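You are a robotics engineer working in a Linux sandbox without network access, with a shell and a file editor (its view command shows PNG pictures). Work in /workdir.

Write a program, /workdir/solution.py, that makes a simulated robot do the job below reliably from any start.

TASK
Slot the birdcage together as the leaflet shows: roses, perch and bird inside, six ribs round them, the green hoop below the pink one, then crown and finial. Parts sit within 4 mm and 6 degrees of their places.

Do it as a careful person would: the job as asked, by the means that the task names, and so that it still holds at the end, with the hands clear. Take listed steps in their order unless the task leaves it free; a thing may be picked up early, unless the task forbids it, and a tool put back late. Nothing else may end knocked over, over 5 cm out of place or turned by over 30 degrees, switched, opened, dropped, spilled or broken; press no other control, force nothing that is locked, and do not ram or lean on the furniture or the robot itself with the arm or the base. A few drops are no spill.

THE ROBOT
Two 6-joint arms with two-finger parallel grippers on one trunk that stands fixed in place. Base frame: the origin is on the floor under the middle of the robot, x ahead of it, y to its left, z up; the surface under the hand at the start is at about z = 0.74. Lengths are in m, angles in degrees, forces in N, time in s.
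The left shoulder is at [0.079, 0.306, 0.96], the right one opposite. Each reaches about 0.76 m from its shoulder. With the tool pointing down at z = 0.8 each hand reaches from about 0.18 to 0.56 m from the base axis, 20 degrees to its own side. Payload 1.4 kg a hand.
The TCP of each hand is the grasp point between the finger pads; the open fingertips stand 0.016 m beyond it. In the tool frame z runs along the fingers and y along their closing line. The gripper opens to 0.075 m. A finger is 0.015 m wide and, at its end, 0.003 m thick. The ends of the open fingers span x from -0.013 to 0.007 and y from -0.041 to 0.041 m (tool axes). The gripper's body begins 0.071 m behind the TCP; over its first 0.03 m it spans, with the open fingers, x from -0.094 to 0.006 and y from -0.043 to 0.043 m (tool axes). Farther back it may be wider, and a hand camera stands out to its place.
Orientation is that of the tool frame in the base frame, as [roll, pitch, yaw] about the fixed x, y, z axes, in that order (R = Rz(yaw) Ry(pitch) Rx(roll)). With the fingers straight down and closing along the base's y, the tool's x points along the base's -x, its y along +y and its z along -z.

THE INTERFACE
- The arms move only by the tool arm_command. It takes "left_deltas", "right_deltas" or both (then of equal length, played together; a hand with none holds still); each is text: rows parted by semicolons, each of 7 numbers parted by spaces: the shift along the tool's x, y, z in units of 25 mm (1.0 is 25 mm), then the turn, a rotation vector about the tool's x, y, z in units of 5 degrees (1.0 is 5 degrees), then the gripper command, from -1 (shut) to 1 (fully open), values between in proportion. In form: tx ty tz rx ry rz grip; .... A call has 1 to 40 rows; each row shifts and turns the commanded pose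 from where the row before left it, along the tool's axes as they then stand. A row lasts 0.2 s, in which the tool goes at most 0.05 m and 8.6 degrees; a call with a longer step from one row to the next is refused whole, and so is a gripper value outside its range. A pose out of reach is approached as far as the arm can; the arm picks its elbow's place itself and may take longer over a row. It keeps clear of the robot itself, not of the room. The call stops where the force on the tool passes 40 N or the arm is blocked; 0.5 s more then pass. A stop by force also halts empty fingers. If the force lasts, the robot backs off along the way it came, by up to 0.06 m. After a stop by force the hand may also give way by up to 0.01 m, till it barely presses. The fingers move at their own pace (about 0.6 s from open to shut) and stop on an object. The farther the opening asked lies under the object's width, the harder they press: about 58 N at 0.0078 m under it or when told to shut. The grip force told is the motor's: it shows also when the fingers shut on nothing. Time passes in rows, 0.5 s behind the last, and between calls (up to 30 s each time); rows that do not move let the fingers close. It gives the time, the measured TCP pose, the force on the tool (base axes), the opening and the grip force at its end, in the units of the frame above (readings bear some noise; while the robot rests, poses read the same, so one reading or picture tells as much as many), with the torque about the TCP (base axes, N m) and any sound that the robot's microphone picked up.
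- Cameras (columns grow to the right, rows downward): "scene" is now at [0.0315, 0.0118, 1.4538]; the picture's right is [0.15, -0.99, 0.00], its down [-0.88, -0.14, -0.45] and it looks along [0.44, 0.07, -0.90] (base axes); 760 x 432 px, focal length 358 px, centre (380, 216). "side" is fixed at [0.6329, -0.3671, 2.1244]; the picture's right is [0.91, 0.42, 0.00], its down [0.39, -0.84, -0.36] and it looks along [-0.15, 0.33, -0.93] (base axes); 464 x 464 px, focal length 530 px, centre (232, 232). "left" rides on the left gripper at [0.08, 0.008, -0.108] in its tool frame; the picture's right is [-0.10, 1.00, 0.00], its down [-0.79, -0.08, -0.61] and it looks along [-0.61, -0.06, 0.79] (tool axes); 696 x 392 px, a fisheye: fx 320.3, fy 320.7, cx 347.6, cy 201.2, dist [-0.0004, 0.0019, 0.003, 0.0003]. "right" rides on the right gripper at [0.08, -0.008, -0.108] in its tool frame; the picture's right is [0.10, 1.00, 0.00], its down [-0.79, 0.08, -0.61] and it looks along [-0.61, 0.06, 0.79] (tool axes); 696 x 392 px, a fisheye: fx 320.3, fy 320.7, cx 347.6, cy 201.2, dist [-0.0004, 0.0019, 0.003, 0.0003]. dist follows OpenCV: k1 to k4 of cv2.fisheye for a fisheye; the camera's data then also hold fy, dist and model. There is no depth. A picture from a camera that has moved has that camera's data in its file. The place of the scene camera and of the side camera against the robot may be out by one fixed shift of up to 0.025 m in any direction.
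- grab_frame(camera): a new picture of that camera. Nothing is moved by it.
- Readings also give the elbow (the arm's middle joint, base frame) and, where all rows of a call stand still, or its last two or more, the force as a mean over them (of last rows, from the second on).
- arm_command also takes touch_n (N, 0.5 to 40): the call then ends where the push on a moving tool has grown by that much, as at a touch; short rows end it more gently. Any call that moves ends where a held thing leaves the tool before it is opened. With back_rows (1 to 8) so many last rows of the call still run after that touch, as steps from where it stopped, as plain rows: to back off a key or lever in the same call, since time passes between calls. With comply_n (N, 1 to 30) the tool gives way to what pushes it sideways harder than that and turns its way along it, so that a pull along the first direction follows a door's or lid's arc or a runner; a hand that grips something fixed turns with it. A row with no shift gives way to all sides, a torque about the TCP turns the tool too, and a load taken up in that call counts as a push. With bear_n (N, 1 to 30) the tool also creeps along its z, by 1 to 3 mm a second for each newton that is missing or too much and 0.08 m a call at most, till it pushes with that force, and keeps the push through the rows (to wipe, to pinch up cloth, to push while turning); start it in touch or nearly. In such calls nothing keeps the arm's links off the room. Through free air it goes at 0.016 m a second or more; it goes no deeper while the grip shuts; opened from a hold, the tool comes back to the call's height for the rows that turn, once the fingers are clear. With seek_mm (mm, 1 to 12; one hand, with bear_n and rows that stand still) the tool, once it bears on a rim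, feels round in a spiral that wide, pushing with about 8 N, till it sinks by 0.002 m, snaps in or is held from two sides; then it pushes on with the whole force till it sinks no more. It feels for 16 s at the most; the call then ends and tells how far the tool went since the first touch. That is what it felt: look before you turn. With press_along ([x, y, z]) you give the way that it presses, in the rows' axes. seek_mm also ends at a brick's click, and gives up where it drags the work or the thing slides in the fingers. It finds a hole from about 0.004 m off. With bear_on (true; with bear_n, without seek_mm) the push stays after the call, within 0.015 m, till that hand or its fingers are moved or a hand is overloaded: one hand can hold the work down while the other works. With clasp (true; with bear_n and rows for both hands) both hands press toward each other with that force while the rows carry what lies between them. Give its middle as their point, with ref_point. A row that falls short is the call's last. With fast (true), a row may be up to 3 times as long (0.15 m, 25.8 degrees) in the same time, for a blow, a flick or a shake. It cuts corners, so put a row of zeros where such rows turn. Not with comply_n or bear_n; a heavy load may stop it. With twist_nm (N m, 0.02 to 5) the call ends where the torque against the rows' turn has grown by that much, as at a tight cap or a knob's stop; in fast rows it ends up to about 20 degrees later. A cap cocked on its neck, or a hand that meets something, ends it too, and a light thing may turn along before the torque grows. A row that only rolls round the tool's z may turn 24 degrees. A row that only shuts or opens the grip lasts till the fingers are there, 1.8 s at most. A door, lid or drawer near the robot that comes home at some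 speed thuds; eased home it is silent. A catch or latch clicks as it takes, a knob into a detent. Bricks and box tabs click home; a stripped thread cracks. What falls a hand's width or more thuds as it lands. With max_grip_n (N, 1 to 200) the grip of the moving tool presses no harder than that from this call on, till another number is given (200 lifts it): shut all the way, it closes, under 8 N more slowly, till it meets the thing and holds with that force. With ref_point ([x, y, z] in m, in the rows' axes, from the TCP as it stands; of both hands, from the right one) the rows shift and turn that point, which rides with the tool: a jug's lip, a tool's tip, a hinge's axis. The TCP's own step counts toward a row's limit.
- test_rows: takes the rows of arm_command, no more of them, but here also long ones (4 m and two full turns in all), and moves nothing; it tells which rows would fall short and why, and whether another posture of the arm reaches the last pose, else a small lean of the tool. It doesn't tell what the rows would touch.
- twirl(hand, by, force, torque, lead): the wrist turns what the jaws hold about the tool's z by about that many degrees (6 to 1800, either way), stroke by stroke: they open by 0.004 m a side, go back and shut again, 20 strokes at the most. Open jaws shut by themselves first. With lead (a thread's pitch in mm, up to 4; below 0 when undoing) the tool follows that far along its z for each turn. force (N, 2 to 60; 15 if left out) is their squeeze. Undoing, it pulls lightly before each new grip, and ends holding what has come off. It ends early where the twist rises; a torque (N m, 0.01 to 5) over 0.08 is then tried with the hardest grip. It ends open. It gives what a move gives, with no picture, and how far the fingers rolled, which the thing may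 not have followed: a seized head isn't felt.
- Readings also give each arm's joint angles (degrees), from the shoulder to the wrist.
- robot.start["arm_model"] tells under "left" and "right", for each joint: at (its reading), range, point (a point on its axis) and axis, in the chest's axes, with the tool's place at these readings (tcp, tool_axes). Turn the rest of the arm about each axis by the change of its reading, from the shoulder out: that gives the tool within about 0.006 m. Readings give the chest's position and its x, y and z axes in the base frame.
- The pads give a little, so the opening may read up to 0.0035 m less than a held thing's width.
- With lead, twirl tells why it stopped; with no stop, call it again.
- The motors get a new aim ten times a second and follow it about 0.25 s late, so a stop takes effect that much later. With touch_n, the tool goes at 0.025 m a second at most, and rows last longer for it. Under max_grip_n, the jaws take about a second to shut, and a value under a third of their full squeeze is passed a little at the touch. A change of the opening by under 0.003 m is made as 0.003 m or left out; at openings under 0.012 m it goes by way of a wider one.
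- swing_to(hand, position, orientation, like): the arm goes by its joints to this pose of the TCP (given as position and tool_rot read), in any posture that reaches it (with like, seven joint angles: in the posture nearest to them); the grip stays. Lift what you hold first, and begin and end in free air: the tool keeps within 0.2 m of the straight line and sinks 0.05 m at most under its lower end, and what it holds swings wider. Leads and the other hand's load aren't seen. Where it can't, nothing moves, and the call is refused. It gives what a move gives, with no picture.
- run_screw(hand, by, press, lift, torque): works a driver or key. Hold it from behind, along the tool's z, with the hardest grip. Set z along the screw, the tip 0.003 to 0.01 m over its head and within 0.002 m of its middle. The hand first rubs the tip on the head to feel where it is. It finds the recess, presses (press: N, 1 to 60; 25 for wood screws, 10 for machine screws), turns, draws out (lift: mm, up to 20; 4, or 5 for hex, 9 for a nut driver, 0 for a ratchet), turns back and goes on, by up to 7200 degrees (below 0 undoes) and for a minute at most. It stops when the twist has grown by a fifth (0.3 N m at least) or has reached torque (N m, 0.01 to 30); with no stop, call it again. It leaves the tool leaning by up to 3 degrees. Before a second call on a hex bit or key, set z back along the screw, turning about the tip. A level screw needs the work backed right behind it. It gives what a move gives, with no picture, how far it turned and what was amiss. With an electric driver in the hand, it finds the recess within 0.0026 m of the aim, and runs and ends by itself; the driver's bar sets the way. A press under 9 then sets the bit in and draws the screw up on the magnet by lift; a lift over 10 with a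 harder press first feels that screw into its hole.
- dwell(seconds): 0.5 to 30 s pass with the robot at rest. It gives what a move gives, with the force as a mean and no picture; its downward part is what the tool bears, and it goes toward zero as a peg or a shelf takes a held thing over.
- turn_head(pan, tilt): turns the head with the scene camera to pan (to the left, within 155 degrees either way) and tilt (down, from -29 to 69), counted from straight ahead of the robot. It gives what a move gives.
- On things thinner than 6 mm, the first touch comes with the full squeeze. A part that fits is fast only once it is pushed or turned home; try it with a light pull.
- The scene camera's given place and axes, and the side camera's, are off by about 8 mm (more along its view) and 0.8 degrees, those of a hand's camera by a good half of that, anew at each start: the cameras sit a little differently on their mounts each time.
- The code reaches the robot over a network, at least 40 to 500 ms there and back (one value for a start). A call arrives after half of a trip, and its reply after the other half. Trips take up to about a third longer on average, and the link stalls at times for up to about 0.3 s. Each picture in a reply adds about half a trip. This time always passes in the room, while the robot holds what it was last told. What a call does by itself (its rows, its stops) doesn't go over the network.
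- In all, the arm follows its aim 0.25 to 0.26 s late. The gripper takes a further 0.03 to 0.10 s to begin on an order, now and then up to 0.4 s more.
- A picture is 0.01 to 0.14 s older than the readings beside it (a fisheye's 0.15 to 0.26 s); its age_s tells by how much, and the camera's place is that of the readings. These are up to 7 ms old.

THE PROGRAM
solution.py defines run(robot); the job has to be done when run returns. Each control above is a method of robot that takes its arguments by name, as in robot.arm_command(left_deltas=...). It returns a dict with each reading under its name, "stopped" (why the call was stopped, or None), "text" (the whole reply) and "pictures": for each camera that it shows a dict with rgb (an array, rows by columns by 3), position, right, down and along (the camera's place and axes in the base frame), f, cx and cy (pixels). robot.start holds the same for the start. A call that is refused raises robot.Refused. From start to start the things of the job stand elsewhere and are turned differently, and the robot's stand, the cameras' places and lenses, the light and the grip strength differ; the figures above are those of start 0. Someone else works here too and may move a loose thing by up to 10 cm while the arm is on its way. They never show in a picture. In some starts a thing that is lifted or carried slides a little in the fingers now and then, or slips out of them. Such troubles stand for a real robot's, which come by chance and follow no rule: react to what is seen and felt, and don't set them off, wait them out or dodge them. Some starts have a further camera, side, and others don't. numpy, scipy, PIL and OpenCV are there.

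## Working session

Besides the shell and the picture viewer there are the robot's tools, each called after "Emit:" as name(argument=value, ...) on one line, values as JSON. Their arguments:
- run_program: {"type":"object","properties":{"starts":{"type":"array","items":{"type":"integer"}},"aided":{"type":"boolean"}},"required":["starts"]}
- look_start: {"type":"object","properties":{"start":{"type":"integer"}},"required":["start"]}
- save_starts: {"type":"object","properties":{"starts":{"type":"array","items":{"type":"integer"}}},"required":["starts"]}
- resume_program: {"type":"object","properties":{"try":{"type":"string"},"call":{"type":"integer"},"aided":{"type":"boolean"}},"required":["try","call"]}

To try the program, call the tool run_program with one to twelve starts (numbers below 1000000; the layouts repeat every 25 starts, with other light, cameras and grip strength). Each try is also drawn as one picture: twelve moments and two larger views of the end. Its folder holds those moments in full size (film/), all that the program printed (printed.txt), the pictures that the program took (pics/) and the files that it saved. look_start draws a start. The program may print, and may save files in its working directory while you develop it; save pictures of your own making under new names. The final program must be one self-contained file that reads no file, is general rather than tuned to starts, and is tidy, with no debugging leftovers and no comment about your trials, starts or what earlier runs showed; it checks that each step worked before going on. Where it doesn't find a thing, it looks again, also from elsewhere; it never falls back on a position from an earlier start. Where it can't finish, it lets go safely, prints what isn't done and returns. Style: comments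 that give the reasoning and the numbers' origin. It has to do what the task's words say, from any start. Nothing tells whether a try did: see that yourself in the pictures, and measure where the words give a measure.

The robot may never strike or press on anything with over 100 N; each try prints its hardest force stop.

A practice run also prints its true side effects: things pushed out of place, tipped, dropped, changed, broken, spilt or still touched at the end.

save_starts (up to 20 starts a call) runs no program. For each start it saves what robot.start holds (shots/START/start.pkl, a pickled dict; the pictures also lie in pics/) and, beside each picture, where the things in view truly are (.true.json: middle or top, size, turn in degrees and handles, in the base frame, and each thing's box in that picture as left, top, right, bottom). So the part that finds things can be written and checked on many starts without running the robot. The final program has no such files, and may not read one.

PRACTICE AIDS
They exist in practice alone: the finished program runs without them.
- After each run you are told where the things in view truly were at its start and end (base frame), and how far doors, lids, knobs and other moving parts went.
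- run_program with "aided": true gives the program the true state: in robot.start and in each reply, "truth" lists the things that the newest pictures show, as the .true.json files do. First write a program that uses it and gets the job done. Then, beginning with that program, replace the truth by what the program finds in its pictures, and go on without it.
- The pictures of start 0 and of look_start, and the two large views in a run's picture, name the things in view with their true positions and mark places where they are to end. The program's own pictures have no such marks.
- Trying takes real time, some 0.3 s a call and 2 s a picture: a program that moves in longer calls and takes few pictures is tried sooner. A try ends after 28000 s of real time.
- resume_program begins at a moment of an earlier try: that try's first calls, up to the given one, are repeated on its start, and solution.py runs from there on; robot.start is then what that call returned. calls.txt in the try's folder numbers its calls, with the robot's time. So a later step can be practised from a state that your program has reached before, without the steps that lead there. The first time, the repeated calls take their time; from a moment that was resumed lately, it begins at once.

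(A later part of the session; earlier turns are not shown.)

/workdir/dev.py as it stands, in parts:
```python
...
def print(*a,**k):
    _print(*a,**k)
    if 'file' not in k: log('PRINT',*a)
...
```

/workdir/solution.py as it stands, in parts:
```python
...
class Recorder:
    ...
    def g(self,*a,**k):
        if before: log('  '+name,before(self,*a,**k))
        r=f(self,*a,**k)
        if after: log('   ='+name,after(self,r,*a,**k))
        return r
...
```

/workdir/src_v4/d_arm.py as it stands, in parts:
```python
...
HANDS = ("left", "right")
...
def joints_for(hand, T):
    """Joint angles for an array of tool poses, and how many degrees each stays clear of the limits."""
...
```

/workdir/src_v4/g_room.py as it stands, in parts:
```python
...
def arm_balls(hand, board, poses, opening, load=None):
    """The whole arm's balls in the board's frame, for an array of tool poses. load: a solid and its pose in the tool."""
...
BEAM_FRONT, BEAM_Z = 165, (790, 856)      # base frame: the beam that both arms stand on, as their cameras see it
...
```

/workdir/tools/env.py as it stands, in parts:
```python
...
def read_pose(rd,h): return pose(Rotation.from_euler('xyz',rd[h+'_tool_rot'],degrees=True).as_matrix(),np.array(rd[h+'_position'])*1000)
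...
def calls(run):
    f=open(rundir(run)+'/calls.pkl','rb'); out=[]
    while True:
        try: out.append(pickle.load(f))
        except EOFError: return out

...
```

```bash
cd /workdir && sed -n 470,700p src/l_job.py; cat dev.py exp.py build.py
```

```text
        hand = self.hold.hand
        return (joints_for(hand, self.rig.board @ tools)[1].min() > 0
                and self.room(self.hold.part).clearance(hand, tools, self.hold.width + 4).min() > -1)

    def refit(self, part, views, mm, degrees):
        return fit_solid(part.solid, part.T, spread_of(mm, degrees), [view for view in views if view.located], self.things(part))

    def verify(self, part, number, views):
        fit = self.refit(part, views, 2, 2)
        if fit.support < 0.3:
            part.T = None
            raise Trouble("the %s is not to be seen in its place" % part.kind)
        part.T = fit.T
        if not self.seated(number, part.T):
            raise Trouble("the %s sits %.0f mm and %.0f degrees off its place"
                          % (part.kind, *difference(part.kind, self.target(number), part.T)))
        part.place = number
        self.audit_due |= number in (4, len(PLACES) - 1)      # before the ribs shut the inside in, and at the end

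    def audit(self):
        """Looks over all that is in. What has been knocked out counts as loose again, unless it can't be got at."""
        placed, self.audit_due = self.placed(), False
        if placed:
            points = np.vstack([carry(part.T, part.solid.skin(5.0)[::8]) for part in placed])
            views = [self.look(hand) for hand in HANDS if self.watch(hand, points, placed)]
            self.follow_cage(views)
            for part in placed:
                fit = self.refit(part, views, 1.5, [2, 2, 8 if part.kind == "bird" else 2])
                if fit.count > 60:
                    part.amiss = fit.support < 0.3 or not self.seated(part.place, fit.T)
                    part.T = fit.T if fit.support > PRESENT else part.T
                    if part.amiss and not self.filling(SHUT_IN_BY.get(part.kind)):
                        print("The %s is out of its place again." % part.kind)
                        part.T, part.place, part.amiss = part.T if fit.support > 0.3 else None, None, False

    # -- Deciding what to do next --------------------------------------------------------------

    def grudge(self, stance):
        return 2 * sum(near_any(np.array(self.failed).reshape(-1, 4, 4), stance.tool, 20, 20))

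    def picks(self, part):
        """The stances for picking a part up. Those that failed before, and those blinded by the beam, come later."""
        room, middle, beam = self.room(part), carry(part.T, part.solid.middle), [(BEAM, inverse(self.rig.board))]

        def cost(stance):
            blind = not in_sight(carry(stand_off(stance), MOUNT[stance.hand][:3, 3]), middle[None], beam, ((), ()))[0]
            return stance.cost + 2 * blind + self.grudge(stance)

        # Where room is short, a narrow margin has to do, or a hold 2 mm higher up.
        found = next(filter(None, (either_hand(room, part.kind, shifted(part.T, Z * up), PICK_LIFT, GRASPS[part.kind], margin)
                                   for up, margin in ((0, 0.7), (0, 0.3), (2, 0.3), (2, 0.0)))), [])
        return sorted((s._replace(cost=cost(s)) for s in found), key=lambda s: s.cost)

    def placings(self, number, room, grasps, margins=(1.0, 0.4), any_way=False):
        """The stances for filling a place. A firm hold counts most here, and a camera below the fingers sees a peg best.

        With any_way the bird may go in facing elsewhere: once it stands, it can be taken better and turned."""
        kind, place = PLACES[number][0], self.target(number)
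        turns = twins("rose" if any_way and kind == "bird" else kind)

        def cost(stance):
            turned = difference(kind, place, stance.tool @ inverse(stance.grasp.G))[1] if any_way else 0
            return (stance.cost + 0.4 * stance.grasp.cost ** 2 + max(stance.tool[2, 0] + 0.6, 0) + self.grudge(stance)
                    + (turned > 5) * (4.5 + turned / 90))

        found = next(filter(None, (either_hand(room, kind, place, FREE[kind], grasps, margin, turns) for margin in margins)), [])
        eyes = moved(np.reshape([s.tool @ MOUNT[s.hand] for s in found], (-1, 4, 4)), Z * ENTRY[kind])
        return sorted((s._replace(cost=cost(s) + blind) for s, blind in zip(found, blindness(eyes, place[:3, 3]))),
                      key=lambda s: s.cost)

    def in_the_way(self, part):
        """A wobbly part that this one would touch as it is lifted, or None."""
        swept = cKDTree(np.vstack([carry(part.T, part.solid.skin()) + Z * up for up in range(0, PICK_LIFT, 5)]))
        return next((other for other in self.wobbly() if part not in self.wobbly()
                     and swept.query(carry(other.T, other.solid.skin()))[0].min() < 5), None)

    def plan_pick(self, number):
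        """Which loose part to take for a place, and from which stance."""
        kind = PLACES[number][0]
        loose = sorted(self.loose(kind), key=lambda p: np.hypot(*p.T[:2, 3]))
        for other in filter(None, map(self.in_the_way, loose)):
            for stance in self.picks(other)[:1]:
                return other, stance
        placings = self.placings(number, self.room(*filter(self.in_cage, loose)), GRASPS[kind])
        # A rib that isn't in the rack may be in the way, so it comes first. The rack's near end is kept for the ribs
        # that the right hand can take straight to their slots; those that change hands come from its far end.
        choice = [p for p in loose if not in_box(p.T[:3, 3], RACK)] or loose[::max(len(loose) - 1, 1)]
        choice = [(part, picks) for part in choice for picks in [self.picks(part)] if picks]
        if not choice:
            raise Trouble("neither hand can get at the %s" % kind)
        plans = [(*direct, part) for part, picks in choice for direct in [direct_pick(picks, placings)] if direct]
        if min((plan[0] for plan in plans), default=99) > 9:
            (part, picks), room = choice[-1], self.room(choice[-1][0])
            if kind == "bird":
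                grasps = [s.grasp for s in best_of_each(picks).values()][:60]
                ways = [direct_pick(picks, self.placings(number, room, grasps, any_way=True))]
            else:
                ways = [find_relay(room, kind, picks, placings, [part.T[:3, :3]])] if kind in ROUND else []
            ways += [find_meeting(room, kind, picks, placings, self.failed)] if kind not in ("rose", "finial") else []
            plans += [(way[0] + 2, way[1], part) for way in ways if way] + [(99, picks[0], part)]
        _, stance, part = min(plans, key=lambda plan: plan[0])
        return part, stance

    @contextlib.contextmanager
    def remembering(self, tool):
        """Trouble in here counts against this pose of the tool in later plans."""
        try:
            yield
        except Trouble:
            self.failed.append(tool)
            raise

    def fetch(self, number):
        for part in self.loose(PLACES[number][0]):
            if self.seated(number, part.T):
                # It has dropped into its place by itself.
                skin = carry(part.T, part.solid.skin(5.0))
                return self.verify(part, number, [self.look(hand) for hand in HANDS if self.watch(hand, skin, [part])])
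        part, stance = self.plan_pick(number)
        with self.remembering(stance.tool):
            self.pick(part, stance)

    def pass_on(self, number):
        """Takes the held part one step on: into its place if this hold serves there, else towards a hold that does."""
        hold, kind = self.hold, self.hold.part.kind
        if hold.troubles:
            self.measure()
        if hold.troubles >= 4:
            return self.put_down()
        room, held, ready, relay, meeting = self.room(hold.part), hold.stance(), [], None, None
        if kind == PLACES[number][0]:
            ready = [s for s in self.placings(number, room, [held.grasp], [0.4], any_way=True) if s.hand == hold.hand]
        else:
            number = [kind for kind, _ in PLACES].index(kind)       # it was only in the way, and is set aside
        if not ready or ready[0].cost > 6.5:
            placings = self.placings(number, room, GRASPS[kind])
            relay = find_relay(room, kind, [held], placings, [hold.rest], 0.4) if kind in ROUND else None
            meeting = None if relay else find_meeting(room, kind, [held], placings, self.failed)
            if not (ready or relay or meeting):
                meeting = find_meeting(room, kind, [held], go_betweens(kind, held, placings), self.failed)
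        if relay:
            self.set_down(relay.stance)
        elif meeting and not (ready and ready[0].cost < meeting.cost):
            with self.remembering(meeting.giver_tool):
                self.hand_over(meeting)
        elif ready:
            with self.remembering(ready[0].tool):
                self.insert(number, ready[0])
        else:
            self.put_down()

    def put_down(self):
        hold = self.hold
        stance = find_put_down(self.room(hold.part), hold.hand, hold.part.kind, hold.P, min(hold.width + SPARE, WIDEST))
        if stance is None:
            raise Trouble("there is nowhere to put the %s down" % hold.part.kind)
        self.set_down(stance)

    def regain(self):
        """After trouble: finds out whether the part is still in the hand."""
        self.audit_due = True
        if self.hold:
            self.hold.troubles += 1
            try:
                self.check_grip()
            except Trouble:
                hand, self.hold.part.T, self.hold = self.hold.hand, None, None
                self.rig.set_jaws(hand, 20)

    def assemble(self):
        """Works at the first empty place, one step at a time, till all are filled or one can't be."""
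        steps, vain_searches = collections.Counter(), collections.Counter()
        while self.rig.reply["clock"] < PATIENCE:
            number = next((n for n in range(len(PLACES)) if not self.filling(n)), None)
            kind = None if number is None else PLACES[number][0]
            steps[number] += 1
            try:
                if steps[number] > 30:
                    return
                elif self.hold:
                    self.pass_on(number)
                elif kind and self.lost(kind) and vain_searches[kind] < (1 if self.loose(kind) else 3):
                    vain_searches[kind] += not self.search(kind)
                elif self.audit_due:
                    self.audit()
                elif self.loose(kind):
                    self.fetch(number)
                else:
                    return
            except (Trouble, self.rig.robot.Refused, np.linalg.LinAlgError) as trouble:
                print("Trying again, as", trouble)
                self.regain()

    def finish(self):
        """Leaves both hands empty and clear of the work."""
        with contextlib.suppress(Trouble):
            if self.hold:
                self.put_down()
        if self.hold:
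            # There is no planned spot for it, so it is lowered till it touches and left there.
            hand = self.hold.hand
            self.rig.shift(hand, -Z * self.hold.part.T[2, 3], pace=5, touch_n=TOUCH / 2, pressing=True)
            with contextlib.suppress(Trouble):
                self.let_go(Stance(0, hand, None, None, min(self.hold.width + SPARE, WIDEST), -self.rig.tool(hand)[:3, 2]))
        for hand in 2 * HANDS:
            with contextlib.suppress(Trouble):
                self.park(hand)


def run(robot):
    job = Job(robot)
    with contextlib.suppress(Trouble):
        job.search(earlier=job.rig.first_views)
    job.assemble()
    job.finish()
    missing = [kind for number, (kind, _) in enumerate(PLACES) if not job.filling(number) or job.filling(number).amiss]
    print("Not in place: " + ", ".join(missing) if missing else "The birdcage is together.")
"""Development harness: loads src, records every call."""
import glob,pickle,time,sys,os,traceback
os.environ['OMP_NUM_THREADS']='1'; os.environ['OPENBLAS_NUM_THREADS']='1'
for _f in sorted(glob.glob('/workdir/src/*.py')): exec(compile(open(_f).read(),_f,'exec'))
cv2.setNumThreads(1)
np.set_printoptions(precision=1,suppress=True,linewidth=200)
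_log=open('log.txt','a'); _t0=time.time()
def log(*a):
    print('%5.0f'%(time.time()-_t0),*[('%.2f'%x if isinstance(x,(float,np.floating)) else x) for x in a],file=_log,flush=True)
_print=print
def print(*a,**k):
    _print(*a,**k)
    if 'file' not in k: log('PRINT',*a)
class Recorder:
    def __init__(s,robot): s._r=robot; s.start=robot.start; s.Refused=robot.Refused; s.calls=0; s.shots=0; s.last=robot.start; s.truth=robot.start.get('truth'); s.f=open('calls.pkl','ab')
    def __getattr__(s,name):
        def call(**k):
            r=getattr(s._r,name)(**k); s.calls+=1
            if r.get('truth'): s.truth=r['truth']
            pickle.dump((name,k,{a:b for a,b in r.items() if a not in('pictures','text')}),s.f); s.f.flush()
            if name=='grab_frame':
                s.shots+=1; s.pic=r['pictures'][k['camera']]
            elif name!='test_rows':
                s.last=r; h='left' if 'left_deltas' in k else 'right'
                o={a:b for a,b in k.items() if not a.endswith('deltas')}
                snd=[l for l in r['text'].split('\n') if 'sound' in l.lower() or 'heard' in l.lower()]
                log('     #%d'%s.calls,name[:3],h[0],k.get(h+'_deltas','').count(';')+1,o or '','F',np.array(r[h+'_wrist_force']).round(0),'w %.1f/%.0fN'%(r[h+'_grip_width']*1000,r[h+'_grip_force']),r['stopped'] or '',*snd)
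            return r
        return call
JOB=None
def th(T): z=T[:3,2]; return '%d/%d/r%d'%(round(angle_between(z,-Z)),round(np.degrees(np.arctan2(z[1],z[0]))),round(T[2,0]*10))
def gs(s): return '%s w%s @%s %s open %s c%.1f'%(s.hand[0],s.grasp and s.grasp.width,s.grasp and carry(s.grasp.G,Z*7).round().astype(int).tolist(),th(s.tool) if s.tool is not None else '',s.opening,s.cost)
def ps(T): return 'None' if T is None else '%s tilt %.1f yaw %.1f'%(T[:3,3],angle_between(T[:3,2],Z),np.degrees(np.arctan2(T[1,0],T[0,0]))) + (' axis %.0f'%np.degrees(np.arctan2(T[1,2],T[0,2])) if T[2,2]<.95 else '')
_look=Rig.look
def look(self,cam,things=()):
    before=self.tool(cam) if cam in HANDS else None; b0=self.board; v=_look(self,cam,things); r=self.robot; v.n=r.shots
    pic=dict(r.pic); pic['rgb']=np.asarray(pic['rgb'],np.uint8)
    pickle.dump(dict(pic=pic,cam=cam,read={k:x for k,x in r.last.items() if k not in('pictures','text')},T=v.T,tool=getattr(v,'tool',None),located=v.located,white=self.white[cam],opening=getattr(v,'opening',0),board=self.board,floor=self.floor,truth=r.truth,call=r.calls,
        screens=[(round(self.opening(h)),self.tool(h)) for h in HANDS],arms=v.arms,parts=[(p.kind,p.T,p.place) for p in JOB.parts],hold=JOB.hold and (JOB.hold.hand,JOB.parts.index(JOB.hold.part),JOB.hold.P)),open('shot%03d.pkl'%r.shots,'wb'))
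    log('     #%d'%r.calls,'shot',r.shots,cam[0],'NOT LOCATED' if not v.located else '' if before is None else step_between(before,v.tool),'' if b0 is self.board else 'BOARD MOVED %s'%step_between(b0,self.board)); return v
Rig.look=look
def wrap(name,before=None,after=None):
    f=getattr(Job,name)
    def g(self,*a,**k):
        if before: log('  '+name,before(self,*a,**k))
        r=f(self,*a,**k)
        if after: log('   ='+name,after(self,r,*a,**k))
        return r
    setattr(Job,name,g)
def save(J,tag):
    g=J.rig; h=J.hold
    d=dict(calls=g.robot.calls,shots=g.robot.shots,rig={k:v for k,v in vars(g).items() if k not in('robot','first_views','finger_views','error','reply')},reply={k:v for k,v in g.reply.items() if k!='pictures'},
      error={k:vars(e) for k,e in g.error.items()},parts=[{k:v for k,v in vars(p).items() if k not in('solid','views')} for p in J.parts],hold=h and dict(vars(h),part=J.parts.index(h.part)),
      job={k:v for k,v in vars(J).items() if k not in('rig','hold','parts')})
    pickle.dump(d,open('state%04d.pkl'%g.robot.calls,'wb')); return '%s [state %d] t=%.0f'%(tag,g.robot.calls,g.reply['clock'])
def restore(path,robot):
    global JOB
    d=pickle.load(open(path,'rb')); J=JOB=Job.__new__(Job); g=J.rig=Rig.__new__(Rig); vars(g).update(d['rig']); g.robot=robot; g.reply=robot.last=d['reply']; g.first_views=[]; g.finger_views={h:[None]*4 for h in HANDS}
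    robot.calls,robot.shots=d['calls'],d['shots']; g.error={}; vars(J).update(d['job'])
    for k,e in d['error'].items(): g.error[k]=ArmError.__new__(ArmError); vars(g.error[k]).update(e)
    J.parts=[Part(p['kind']) for p in d['parts']]
    for p,q in zip(J.parts,d['parts']): vars(p).update(q)
    J.hold=None
    if d['hold']: J.hold=Hold.__new__(Hold); vars(J.hold).update(d['hold']); J.hold.part=J.parts[d['hold']['part']]
    return J
_init=Job.__init__
def init(self,robot):
    global JOB
    JOB=self; _init(self,robot); log('board',ps(self.rig.board))
Job.__init__=init
_n=[None]
def mark(J,n):
    if n!=_n[0]: _n[0]=n; log('FILL',n,PLACES[n][0],'t=%.0f'%J.rig.reply['clock'])
    return save(J,'')
wrap('fetch',mark); wrap('pass_on',mark); wrap('audit',lambda J:save(J,''))
_refit=Job.refit
def refit(J,p,*a):
    f=_refit(J,p,*a); log('   =refit',p.kind,'sup %.2f n %d'%(f.support,f.count),'off',(f.T-PLACES[p.place][1])[:3,3] if p.place is not None else '',np.round(difference(p.kind,PLACES[p.place][1],f.T)[1],1) if p.place is not None else ps(f.T)); return f
Job.refit=refit
wrap('pick',lambda J,p,s:'%s at %s: %s'%(p.kind,ps(p.T),gs(s)))
wrap('sight',None,lambda J,r,p,v:'%s %s'%(r,ps(p.T)))
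wrap('hand_over',lambda J,m:'giver %s %s taker %s c%.1f'%(th(m.giver_tool),m.giver_tool[:3,3].round(),gs(m.taker),m.cost))
wrap('set_down',lambda J,s:gs(s)); wrap('put_down',lambda J:'')
wrap('insert',lambda J,n,s:gs(s))
wrap('search',lambda J,kind=None,earlier=():kind,lambda J,r,*a,**k:'lost %s'%[p.kind for p in J.lost()])
wrap('watch',None,lambda J,r,h,*a:'%s %s %s'%(r,th(J.rig.tool(h)),J.rig.tool(h)[:3,3].round()))
_measure=Job.measure
def measure(J,*w):
    P=J.hold.P; r=_measure(J,*w); h=J.hold; kind=h.part.kind; T=h.part.T
    n=next((k for k in range(len(PLACES)) if not J.filling(k)),0); tip=carry(T,-Z*ENTRY[kind]*(kind in PEG_DEPTH or kind=='rib'))-J.target(n)[:3,3]
    log('   =measure sup %.2f dP %s'%(h.worth,step_between(P,h.P)),'tip %s h %.1f lean %s'%(tip[:2],T[2,3]-J.target(n)[2,3],(turn_of(swing(Z,T[:3,2]))[:2] if kind in ROUND else min((step_between(J.target(n)@t,T)[3:] for t in twins(kind)),key=np.linalg.norm))) if np.hypot(*tip[:2])<25 else ps(T))
    return r
Job.measure=measure
_fc=Job.follow_cage
def follow_cage(J,v):
    f=J.rig.floor; _fc(J,v)
    if J.rig.floor is not f: log('   CAGE MOVED',ps(J.rig.floor))
Job.follow_cage=follow_cage
wrap('push',lambda J,h:h)
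wrap('verify',None,lambda J,r,p,n,v:'%s off %s'%(p.kind,np.round(difference(p.kind,J.target(n),p.T),1)))
PATIENCE=1300
_run=run
def run(robot):
    if robot.start['clock']>0:
        J=restore(open('/workdir/resume.txt').read().strip(),robot); J.assemble(); J.finish()
    else: _run(robot)
"""build.py [dev]: solution.py = the src files in order; with dev, the recorder is appended."""
import glob,sys
text=''.join(open(f).read().rstrip('\n')+'\n\n\n' for f in sorted(glob.glob('/workdir/src/*.py'))).rstrip('\n')+'\n'
if 'dev' in sys.argv:
    dev=open('/workdir/dev.py').read(); dev=dev[dev.index('cv2.setNumThreads'):]
    text='import os\nos.environ["OMP_NUM_THREADS"]="1"; os.environ["OPENBLAS_NUM_THREADS"]="1"\n'+text+'\n\nimport pickle,time,sys,traceback\n'+dev+'\n'+open('/workdir/exp.py').read()+'''
_inner=run
def run(robot):
    try: _inner(Recorder(robot))
    except Exception:
        log(traceback.format_exc()); raise
'''
open('/workdir/solution.py','w').write(text); compile(text,'solution.py','exec'); print(text.count('\n'),'lines')
```

```bash
cd /workdir && cat tools/ed.py tools/env.py tools/t46.py; cat tools/t59.py; ls tools runs | tr '\n' ' '
```

```text
def edit(p, *pairs):
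    p='/workdir/'+p; s=open(p).read()
    for old,new in pairs:
        if isinstance(old,tuple):
            a=s.index(old[0]); b=s.index(old[1],a) if old[1] else len(s); s=s[:a]+new+s[b:]
        else:
            assert s.count(old)==1,(p,old,s.count(old)); s=s.replace(old,new)
    open(p,'w').write(s)
import sys,glob,pickle,time,json,os
for _f in sorted(glob.glob('/workdir/src/*.py')): exec(compile(open(_f).read(),_f,'exec'))
np.set_printoptions(precision=2,suppress=True,linewidth=200)
_o=dict(globals()); exec(open('/workdir/tools/old_board.py').read(),_o); old_locate=_o['locate_camera']
def rundir(run):
    a=str(run).split('s'); return sorted(glob.glob(f'/workdir/runs/{int(a[0]):03d}_start'+(a[1] if len(a)>1 else '*')))[0]
def load(run,n): return pickle.load(open(f'{rundir(run)}/shot{int(n):03d}.pkl','rb'))
def start(s): return pickle.load(open(f'/workdir/shots/{s}/start.pkl','rb'))
def truth(s):
    out={}
    for f in sorted(glob.glob(f'/workdir/shots/{s%25}/pics/*.true.json')):
        for t in json.load(open(f))['things']: out[(t['name'],tuple(t['centre']))]=t
    return list(out.values())
def true_board(s):
    t=[t for t in truth(s) if t['name']=='green hoop'][0]; c=np.array(t['centre'])*1000
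    return pose(p=[c[0]-10,c[1]+187,746])
def read_pose(rd,h): return pose(Rotation.from_euler('xyz',rd[h+'_tool_rot'],degrees=True).as_matrix(),np.array(rd[h+'_position'])*1000)
_s=open('/workdir/tools/meas.py').read(); exec(_s[_s.index('def ortho'):_s.index('def loc6')])
def loc(run,n):
    d=load(run,n); v=View(d['pic']); B=true_board(int(rundir(run).split('start')[1])); g=inverse(B)@v.told
    r=old_locate(v,g,(12,3)); v.T=r[0] if r else g; v.ok=r is not None; v.read=d['read']; v.tool=inverse(B)@read_pose(d['read'],d['cam']) if d['cam'] in('left','right') else None; v.guess=g; v.hand=d['cam']
    v.opening=d['read'][d['cam']+'_grip_width']*1000 if d['cam'] in HANDS else 0; balance(v)
    return v
def balance(v):
    w=white_of(v); v.balanced=v.rgb/(w if w is not None else np.float32([180,180,180])); return v
def overlay(v,items,centre,half=34,S=300,screens=(),gamma=.75,dots=True):
    c=v.pixels(centre); h=half*v.f[0]/np.linalg.norm(centre-v.T[:3,3]); k=2*h/S; sg=-1 if v.dist is not None else 1
    im=cv2.warpAffine(v.rgb[:,:,::-1].copy(),np.array([[sg*k,0,c[0]-sg*h],[0,sg*k,c[1]-sg*h]]),(S,S),flags=cv2.INTER_CUBIC|cv2.WARP_INVERSE_MAP)
    im=np.uint8(255*np.clip(im/255,0,1)**gamma).copy()
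    for j,(solid,T) in enumerate(items):
        for p in (v.pixels(outline(solid,T,v,[*v.screens,*screens],2.5)[0])-c)*sg/k+S/2: cv2.circle(im,tuple(np.int32(p*16)),12,((0,0,255),(0,255,255),(255,255,0))[j%3],-1,cv2.LINE_AA,4)
    return im
def shot(run,n):
    d=load(run,n); v=View(d['pic']); v.T=d['T']; v.tool=d['tool']; v.located=d['located']; v.balanced=v.rgb/d['white']; v.opening=d['opening']; v.hand=d['cam']; v.d=d; v.n=n
    v.screens=[(gripper_solid(round(v.opening)),v.tool)] if v.tool is not None else []
    if 'screens' in d: v.screens=[(gripper_solid(o),T) for o,T in d['screens']]+[(BEAM,inverse(d['board']))]; v.arms=d['arms']; v.parts=d['parts']
    return v
def calls(run):
    f=open(rundir(run)+'/calls.pkl','rb'); out=[]
    while True:
        try: out.append(pickle.load(f))
        except EOFError: return out

def known(v,*but): return [(WOODWORK,np.eye(4)),(FLOOR,v.d.get("floor",np.eye(4)))]+[(SOLIDS[k],T) for i,(k,T,_) in enumerate(v.parts) if T is not None and i not in but]
def ps(T): return 'None' if T is None else '%s tilt %.1f yaw %.1f'%(T[:3,3].round(1),angle_between(T[:3,2],Z),np.degrees(np.arctan2(T[1,0],T[0,0])))
def th(T): z=T[:3,2]; return '%d/%d/r%d'%(round(angle_between(z,-Z)),round(np.degrees(np.arctan2(z[1],z[0]))),round(T[2,0]*10))
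def gs(s): return '%s w%s @%s %s open %s c%.1f'%(s.hand[0],s.grasp and s.grasp.width,s.grasp and carry(s.grasp.G,Z*7).round().astype(int).tolist(),th(s.tool) if s.tool is not None else '',s.opening,s.cost)
def montage(ims,cols=4,name='a'):
    ims=list(ims)
    while len(ims)%cols: ims.append(0*ims[0])
    cv2.imwrite('/workdir/v/%s.png'%name,np.vstack([np.hstack(ims[i:i+cols]) for i in range(0,len(ims),cols)]))
# kinematic dry run with travel. usage: t46.py [-v] layouts...
exec(open('/workdir/tools/env.py').read())
PIC=start(0)['pictures']; BASE={h:View(PIC[h]) for h in HANDS}
class Bot:
    Refused=KeyError
    def __init__(s,st): s.T={h:read_pose(st,h) for h in HANDS}; s.w=dict.fromkeys(HANDS,75.); s.block=dict.fromkeys(HANDS,0.); s.clock=0; s.n=0; s.rows=0; s.trace=[]
    def reply(s):
        r=dict(stopped=None,clock=s.clock)
        for h in HANDS: r.update({h+'_position':s.T[h][:3,3]/1000,h+'_tool_rot':Rotation.from_matrix(s.T[h][:3,:3]).as_euler('xyz',degrees=True),h+'_grip_width':s.w[h]/1000,h+'_wrist_force':[0,0,1]})
        return r
    def arm_command(s,**k):
        h='left' if 'left_deltas' in k else 'right'; rows=np.array([x.split() for x in k[h+'_deltas'].split(';')],float)
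        for r in rows:
            assert np.linalg.norm(r[:3])*25<50 and np.linalg.norm(r[3:6])*5<8.6
            s.T[h]=s.T[h]@pose(turn(r[3:6]*5),r[:3]*25); s.w[h]=max((r[6]+1)*37.5,s.block[h]); s.trace.append((h,s.T[h]))
            if joints_for(h,s.T[h])[1]<-1: print('  OUT OF REACH',h,joints_for(h,s.T[h]))
        s.clock+=.2*len(rows)+.8; s.n+=1; s.rows+=len(rows); return s.reply()
class NoError:
    last_joints=np.zeros(6)
    def true_pose(s,r): return r,np.eye(6)
    def reading_for(s,T): return T
    def moved_to(s,r): pass
class FakeRig(Rig):
    def __init__(s,n,board):
        s.robot=Bot(start(n)); s.reply=s.robot.reply(); s.board=board; s.floor=np.eye(4); s.error={h:NoError() for h in HANDS}; s.mount=MOUNT; s.aim={h:s.reading(h) for h in HANDS}; s.asked=dict.fromkeys(HANDS,WIDEST); s.pics=0
    def look(s,h,things=()):
        v=copy.copy(BASE[h]); s._expect(h,v); v.located=True; s.pics+=1; return v
def levelled(k,T): return at_rest(k,T,T[:3,3]+Z*100)
def gs(s): return '%s w%d @%s %s o%d c%.1f'%(s.hand[0],s.grasp.width,str(carry(s.grasp.G,Z*7).round().astype(int).tolist()).replace(' ',''),th(s.tool),s.opening,s.cost)
_fw=find_way; _gr=grow_route
def grow_route(*a):
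    t=time.time(); r=_gr(*a); print('[RRT %s %.0fs]'%(r and len(r),time.time()-t),end=' '); return r
def find_way(*a):
    if len(a)==7: print('[HALF]',end=' ')
    return _fw(*a)
class Dry(Job):
    def __init__(s,n):
        d=pickle.load(open('/workdir/layouts/%d.pkl'%n,'rb')); s.rig=FakeRig(n,d['board']); s.hold=None; s.failed=[]; s.audit_due=False; s.parts=[Part(k) for k,_ in PLACES]; s.n=n; s.last=None; s.t0=time.time()
        for k,T in d['parts']+[('rib',T) for T in IN_RACK]+list(ON_RAILS.items()): s.lost(k)[0].T=levelled(k,T)
        for h in HANDS: s.park(h)
    def sight(s,p,v): p.T=levelled(p.kind,p.T); return True
    def refit(s,p,*a): return Fit(p.T,np.eye(6),.9,100,.9)
    def follow_cage(s,v): pass
    def measure(s,*w):
        h=s.hold; g=s.rig; T=g.tool(h.hand)@h.P
        if s.goal is not None and T[2,3]<s.goal: g.robot.T[h.hand]=shifted(g.robot.T[h.hand],Z*(s.goal-T[2,3])); g.reply=g.robot.reply(); g.aim[h.hand]=g.reading(h.hand)
        s.things(); return [s.look(c) for c in (h.hand,*w)]
    goal=None
    def close_on(s,p,st): s.rig.robot.block[st.hand]=st.grasp.width; h=Job.close_on(s,p,st); s.rig.robot.block[OTHER[st.hand]]=0; return h
    def let_go(s,st): s.rig.robot.block[st.hand]=0; Job.let_go(s,st)
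    def fetch(s,n):
        if n!=s.last: print('\n%d %s t%d/%ds:'%(s.n,PLACES[n][0][:6],s.rig.robot.clock,time.time()-s.t0),end=' '); s.last=n
        Job.fetch(s,n)
    def pick(s,p,st): print('PICK',p.kind[0],gs(st),end=' '); Job.pick(s,p,st)
    def hand_over(s,m): print('-> meet %.1f'%m.cost,th(m.giver_tool),gs(m.taker),end=' '); Job.hand_over(s,m)
    def set_down(s,st): print('-> down',th(st.tool),end=' '); Job.set_down(s,st)
    def insert(s,n,st):
        print('-> in',th(st.tool),'o%d c%.1f'%(st.opening,st.cost),end=' '); s.goal=s.target(n)[2,3]
        try: Job.insert(s,n,st)
        finally: s.goal=None
    def watch(s,*a):
        r=Job.watch(s,*a)
        if not r: print('[NO WATCH]',end=' ')
        return r
    def search(s,kind=None,earlier=()): raise SystemExit('search')
    def regain(s):
        s.tr=getattr(s,'tr',0)+1; Job.regain(s)
        if s.tr>6: raise SystemExit('too many')
def fit_solid(solid,T,*a,**k): return Fit(T,np.eye(6),.9,100,.9)
if __name__=='__main__':
  for n in [int(a) for a in sys.argv[1:] if a.isdigit()]:
    J=Dry(n)
    try: J.assemble(); J.finish()
    except SystemExit as e: print(e)
    b=J.rig.robot; print('\n%d DONE %d/15 clock %d calls %d rows %d pics %d cpu %d'%(n,sum(p.place is not None for p in J.parts),b.clock,b.n,b.rows,J.rig.pics,time.time()-J.t0),flush=True)
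# moves that ended far from where their rows lead, without a stop
exec(open('/workdir/tools/env.py').read())
for d in sorted(sum((glob.glob('/workdir/runs/%03d_start*'%int(a)) for a in sys.argv[1:]),[])):
    run=str(int(d.split('/')[-1][:3]))+'s'+d.split('start')[1]; C=calls(run); last=None
    for n,(name,k,r) in enumerate(C,1):
        if name!='arm_command': continue
        h='left' if 'left_deltas' in k else 'right'
        if last is not None:
            T=read_pose(last,h); rows=np.array([x.split() for x in k[h+'_deltas'].split(';')],float)
            for x in rows: T=T@pose(turn(x[3:6]*5),x[:3]*25)
            A=read_pose(r,h); m=step_between(T,A)
            if not r['stopped'] and (np.linalg.norm(m[:3])>7 or np.linalg.norm(m[3:])>2.5):
                B=np.eye(4); (a,ra),(b,rb)=(arm_balls(x,B,read_pose(r,x)[None],30) for x in HANDS); g=cdist(a[0],b[0])-ra[:,None]-rb; i,j=np.unravel_index(g.argmin(),g.shape)
                print(run,n,h[0],len(rows),'miss',m.round().astype(int),'at',A[:3,3].round().astype(int),'q',joints_for(h,A)[0].round().astype(int),'arms %.0f'%g.min(),i-len(ra),j-len(rb),[x for x in k if 'deltas' not in x])
        last=r
print(C[-1][2].keys())
runs: 002_start1 004_start1 005_start9 006_start9 007_start29 007_start4 008_start29 008_start4 008_start54 009_start29 009_start4 009_start54 010_start29 010_start4 010_start54 011_start4 011_start6 011_start7 011_start8 012_start13 012_start7 013_start13 013_start7 014_start10 014_start11 014_start12 014_start13 014_start14 014_start17 014_start22 014_start7 015_start36 015_start39 015_start42 015_start48 016_start25 016_start28 016_start30 016_start44 017_start27 017_start31 017_start33 017_start41 017_start46 017_start47 017_start49 017_start53  tools: cam.py col.py col2.py crop.py ed.py env.py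 fing.py fing2.py fric.py fric2.py g0.py kin0.py lg.sh meas.py mont.py old_board.py play.py sh.py t1.py t10.py t11.py t12.py t13.py t14.py t15.py t16.py t17.py t18.py t19.py t2.py t20.py t21.py t22.py t23.py t24.py t25.py t26.py t27.py t28.py t29.py t3.py t30.py t31.py t32.py t33.py t34.py t35.py t36.py t37.py t38.py t39.py t4.py t40.py t41.py t42.py t43.py t44.py t45.py t46.py t47.py t48.py t49.py t5.py t50.py t51.py t52.py t53.py t54.py t55.py t56.py t57.py t58.py t59.py t6.py t7.py t8.py t9.py truth.py up.py 
```

```bash
cd /workdir
cat > tools/t60.py <<'E'
# calls that fell short, with the reason
exec(open('/workdir/tools/env.py').read())
import re
for d in sorted(sum((glob.glob('/workdir/runs/%03d_start*'%int(a)) for a in sys.argv[1:]),[])):
    run=str(int(d.split('/')[-1][:3]))+'s'+d.split('start')[1]; C=calls(run)
    for n,(name,k,r) in enumerate(C,1):
        if name!='arm_command': continue
        h='left' if 'left_deltas' in k else 'right'
        for key in r:
            if 'reach' in key or 'short' in key:
                A=read_pose(r,h); B=np.eye(4); (a,ra),(b,rb)=(arm_balls(x,B,read_pose(r,x)[None],30) for x in HANDS); g=cdist(a[0],b[0])-ra[:,None]-rb; i,j=np.unravel_index(g.argmin(),g.shape)
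                c,rr=arm_balls(h,B,A[None],30); c=c[0]; beam=np.hypot(np.maximum(c[:,0]-BEAM_FRONT,0),c[:,2]-np.clip(c[:,2],*BEAM_Z))-rr
                t=re.sub(r'\brow |the arm would |degrees',"",str(r[key]))
                print(run,n,h[0],k[h+'_deltas'].count(';')+1,A[:3,3].round().astype(int),'arms %.0f(%d,%d) beam %.0f(r%d) lim %.0f'%(g.min(),ra[i],rb[j],beam.min(),rr[beam.argmin()],joints_for(h,A)[1]),'|',t[:130])
E
export OMP_NUM_THREADS=1 OPENBLAS_NUM_THREADS=1; python tools/t60.py 17 | cut -c1-230 | awk '{c[$1]++; if (c[$1]<=14) print}'; python tools/t60.py 17 | awk '{print $1}' | uniq -c
```

```text
17s27 8 r 6 [ 275 -192  986] arms 250(42,42) beam 153(r1) lim 1 | 6 (6: joint 4 at its end (1 is at the shoulder); short by 0.01 m and 2.0 )
17s31 6 r 22 [316 121 839] arms 140(16,42) beam -3(r22) lim 52 | 20 (20: meet the robot's body; short by 0.012 m and 0.0 )
17s31 8 r 3 [316 120 838] arms 140(16,42) beam -4(r22) lim 52 | 1 (1: meet the robot's body; short by 0.007 m and 0.0 )
17s31 9 r 3 [316 120 837] arms 140(16,42) beam -4(r22) lim 52 | 1 (1: meet the robot's body; short by 0.009 m and 0.0 )
17s31 10 r 3 [316 120 837] arms 141(16,42) beam -4(r22) lim 52 | 1 (1: meet the robot's body; short by 0.007 m and 0.0 )
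17s31 11 r 12 [316 120 837] arms 141(16,42) beam -4(r22) lim 52 | 1 (1: meet the robot's body; short by 0.004 m and 0.0 )
17s31 12 r 6 [316 120 837] arms 141(16,42) beam -4(r22) lim 52 | 1 (1: meet the robot's body; short by 0.009 m and 0.0 )
17s31 13 r 6 [316 120 837] arms 141(16,42) beam -4(r22) lim 52 | 1 (1: meet the robot's body; short by 0.009 m and 0.0 )
17s31 387 l 15 [323 -50 862] arms 84(11,2) beam 0(r22) lim 45 | 6 (6: meet the robot's body; short by 0.003 m and 0.0 )
17s31 409 l 15 [322 -51 860] arms 82(11,1) beam 1(r22) lim 48 | 9 (9: meet the robot's body; short by 0.003 m and 0.0 )
17s31 429 l 15 [322 -52 860] arms 81(11,2) beam 1(r22) lim 47 | 8 (8: meet the robot's body; short by 0.003 m and 0.0 )
17s31 458 l 15 [323 -53 848] arms 81(11,1) beam -1(r22) lim 47 | 11 (11: meet the robot's body; short by 0.003 m and 0.0 )
17s31 486 l 15 [321 -52 860] arms 82(11,2) beam 0(r22) lim 47 | 9 (9: meet the robot's body; short by 0.003 m and 0.0 )
17s31 560 r 4 [320 -16 833] arms 117(1,11) beam 3(r22) lim 26 | 2 (2: meet the robot's body; short by 0.008 m and 0.0 )
17s31 563 r 19 [320 -16 833] arms 117(1,11) beam 3(r22) lim 26 | 1 (1: meet the robot's body; short by 0.011 m and 0.0 )
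17s41 6 l 6 [280 212 990] arms 466(22,48) beam 159(r48) lim 0 | 5 (5: joint 4 at its end (1 is at the shoulder); short by 0.017 m and 3.0 )
17s41 8 r 6 [ 274 -196  989] arms 290(42,42) beam 156(r1) lim 0 | 6 (6: joint 4 at its end (1 is at the shoulder); short by 0.019 m and 3.0 )
17s46 236 l 37 [ -66 -316 1232] arms 30(22,48) beam 148(r48) lim 40 | 5 (5: meet the robot's body; short by 0.009 m and 1.0 )
17s46 240 r 40 [ 363 -170  938] arms -4(22,48) beam 160(r48) lim 25 | 7 (7: meet the other arm; short by 0.01 m and 1.0 )
17s46 241 r 30 [ 363 -170  938] arms -4(22,48) beam 160(r48) lim 25 | 1 (1: meet the other arm; short by 0.009 m and 1.0 )
17s46 242 r 40 [ 363 -170  938] arms -4(22,48) beam 160(r48) lim 25 | 1 (1: meet the other arm; short by 0.011 m and 1.0 )
17s46 243 r 24 [ 363 -170  938] arms -4(22,48) beam 160(r48) lim 25 | 1 (1: meet the other arm; short by 0.011 m and 1.0 )
17s46 244 r 40 [ 363 -170  938] arms -4(22,48) beam 160(r48) lim 25 | 1 (1: meet the other arm; short by 0.01 m and 1.0 )
17s46 245 r 24 [ 363 -170  938] arms -4(22,48) beam 160(r48) lim 25 | 1 (1: meet the other arm; short by 0.01 m and 1.0 )
17s46 246 r 40 [ 363 -170  938] arms -4(22,48) beam 160(r48) lim 25 | 1 (1: meet the other arm; short by 0.005 m and 1.0 )
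17s46 247 r 40 [ 363 -170  938] arms -4(22,48) beam 160(r48) lim 25 | 1 (1: meet the other arm; short by 0.005 m and 1.0 )
17s46 248 r 40 [ 363 -170  938] arms -4(22,48) beam 160(r48) lim 25 | 1 (1: meet the other arm; short by 0.005 m and 1.0 )
17s46 249 r 11 [ 363 -170  938] arms -5(22,48) beam 160(r48) lim 25 | 1 (1: meet the other arm; short by 0.004 m and 1.0 )
17s46 250 r 40 [ 363 -170  938] arms -5(22,48) beam 160(r48) lim 25 | 1 (1: meet the other arm; short by 0.01 m and 1.0 )
17s46 251 r 23 [ 363 -170  938] arms -5(22,48) beam 160(r48) lim 25 | 1 (1: meet the other arm; short by 0.01 m and 1.0 )
17s46 252 r 40 [ 363 -170  938] arms -5(22,48) beam 160(r48) lim 25 | 1 (1: meet the other arm; short by 0.011 m and 1.0 )
17s47 6 l 7 [270 187 989] arms 442(22,48) beam 151(r1) lim 1 | 7 (7: joint 4 at its end (1 is at the shoulder); short by 0.008 m and 1.0 )
      1 17s27
     16 17s31
      2 17s41
    116 17s46
      1 17s47
```

```bash
cd /workdir && export OMP_NUM_THREADS=1 OPENBLAS_NUM_THREADS=1; python tools/t60.py 11 12 13 14 15 16 17 > /tmp/short.txt; wc -l /tmp/short.txt; awk '{k=$1" "$3" "$9" "$10" "$11" "$12; sub(/\(.*/,"",k)} {key=$1 $3 int($6/15) int($7/15); if (!(key in s)) {s[key]=1; print}}' /tmp/short.txt | cut -c1-170 | grep -v "joint 4" | head -70
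```

```text
254 /tmp/short.txt
15s36 607 l 8 [426 -24 903] arms -9(22,42) beam 142(r48) lim 47 | 5 (5: meet the other arm; short by 0.004 m and 0.0 )
15s48 52 l 15 [218  -2 862] arms 10(42,38) beam 43(r1) lim 35 | 13 (13: meet the other arm; short by 0.009 m and 3.0 )
16s25 604 l 1 [429  75 938] arms 21(42,11) beam 148(r48) lim 28 | 1 (1: meet the other arm; short by 0.004 m and 1.0 )
16s25 607 l 4 [429  74 938] arms 20(42,11) beam 148(r48) lim 28 | 2 (2: meet the other arm; short by 0.004 m and 1.0 )
17s31 6 r 22 [316 121 839] arms 140(16,42) beam -3(r22) lim 52 | 20 (20: meet the robot's body; short by 0.012 m and 0.0 )
17s31 387 l 15 [323 -50 862] arms 84(11,2) beam 0(r22) lim 45 | 6 (6: meet the robot's body; short by 0.003 m and 0.0 )
17s31 458 l 15 [323 -53 848] arms 81(11,1) beam -1(r22) lim 47 | 11 (11: meet the robot's body; short by 0.003 m and 0.0 )
17s31 560 r 4 [320 -16 833] arms 117(1,11) beam 3(r22) lim 26 | 2 (2: meet the robot's body; short by 0.008 m and 0.0 )
17s31 566 r 37 [322 -47 832] arms 130(1,11) beam 3(r22) lim 26 | 4 (4: meet the robot's body; short by 0.007 m and 1.0 )
17s46 236 l 37 [ -66 -316 1232] arms 30(22,48) beam 148(r48) lim 40 | 5 (5: meet the robot's body; short by 0.009 m and 1.0 )
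17s46 240 r 40 [ 363 -170  938] arms -4(22,48) beam 160(r48) lim 25 | 7 (7: meet the other arm; short by 0.01 m and 1.0 )
17s46 264 r 40 [339 -73 953] arms -3(22,48) beam 159(r48) lim 25 | 5 (5: meet the other arm; short by 0.005 m and 1.0 )
17s46 273 r 21 [ 340 -119  942] arms -5(22,48) beam 160(r48) lim 22 | 13 (13: meet the other arm; short by 0.003 m and 1.0 )
17s46 280 r 3 [ 340 -120  942] arms -5(22,48) beam 160(r48) lim 22 | 1 (1: meet the other arm; short by 0.011 m and 0.0 )
17s46 352 l 37 [ 268   82 1037] arms 11(42,45) beam 159(r48) lim 5 | 12 (12: meet the other arm; short by 0.014 m and 3.0 )
17s46 355 r 2 [471 -44 930] arms 11(42,45) beam 140(r48) lim 29 | 2 (2: meet the other arm; short by 0.004 m and 0.0 )
17s46 393 r 1 [470 -42 926] arms 23(42,48) beam 138(r48) lim 28 | 1 (1: meet the other arm; short by 0.004 m and 1.0 )
```

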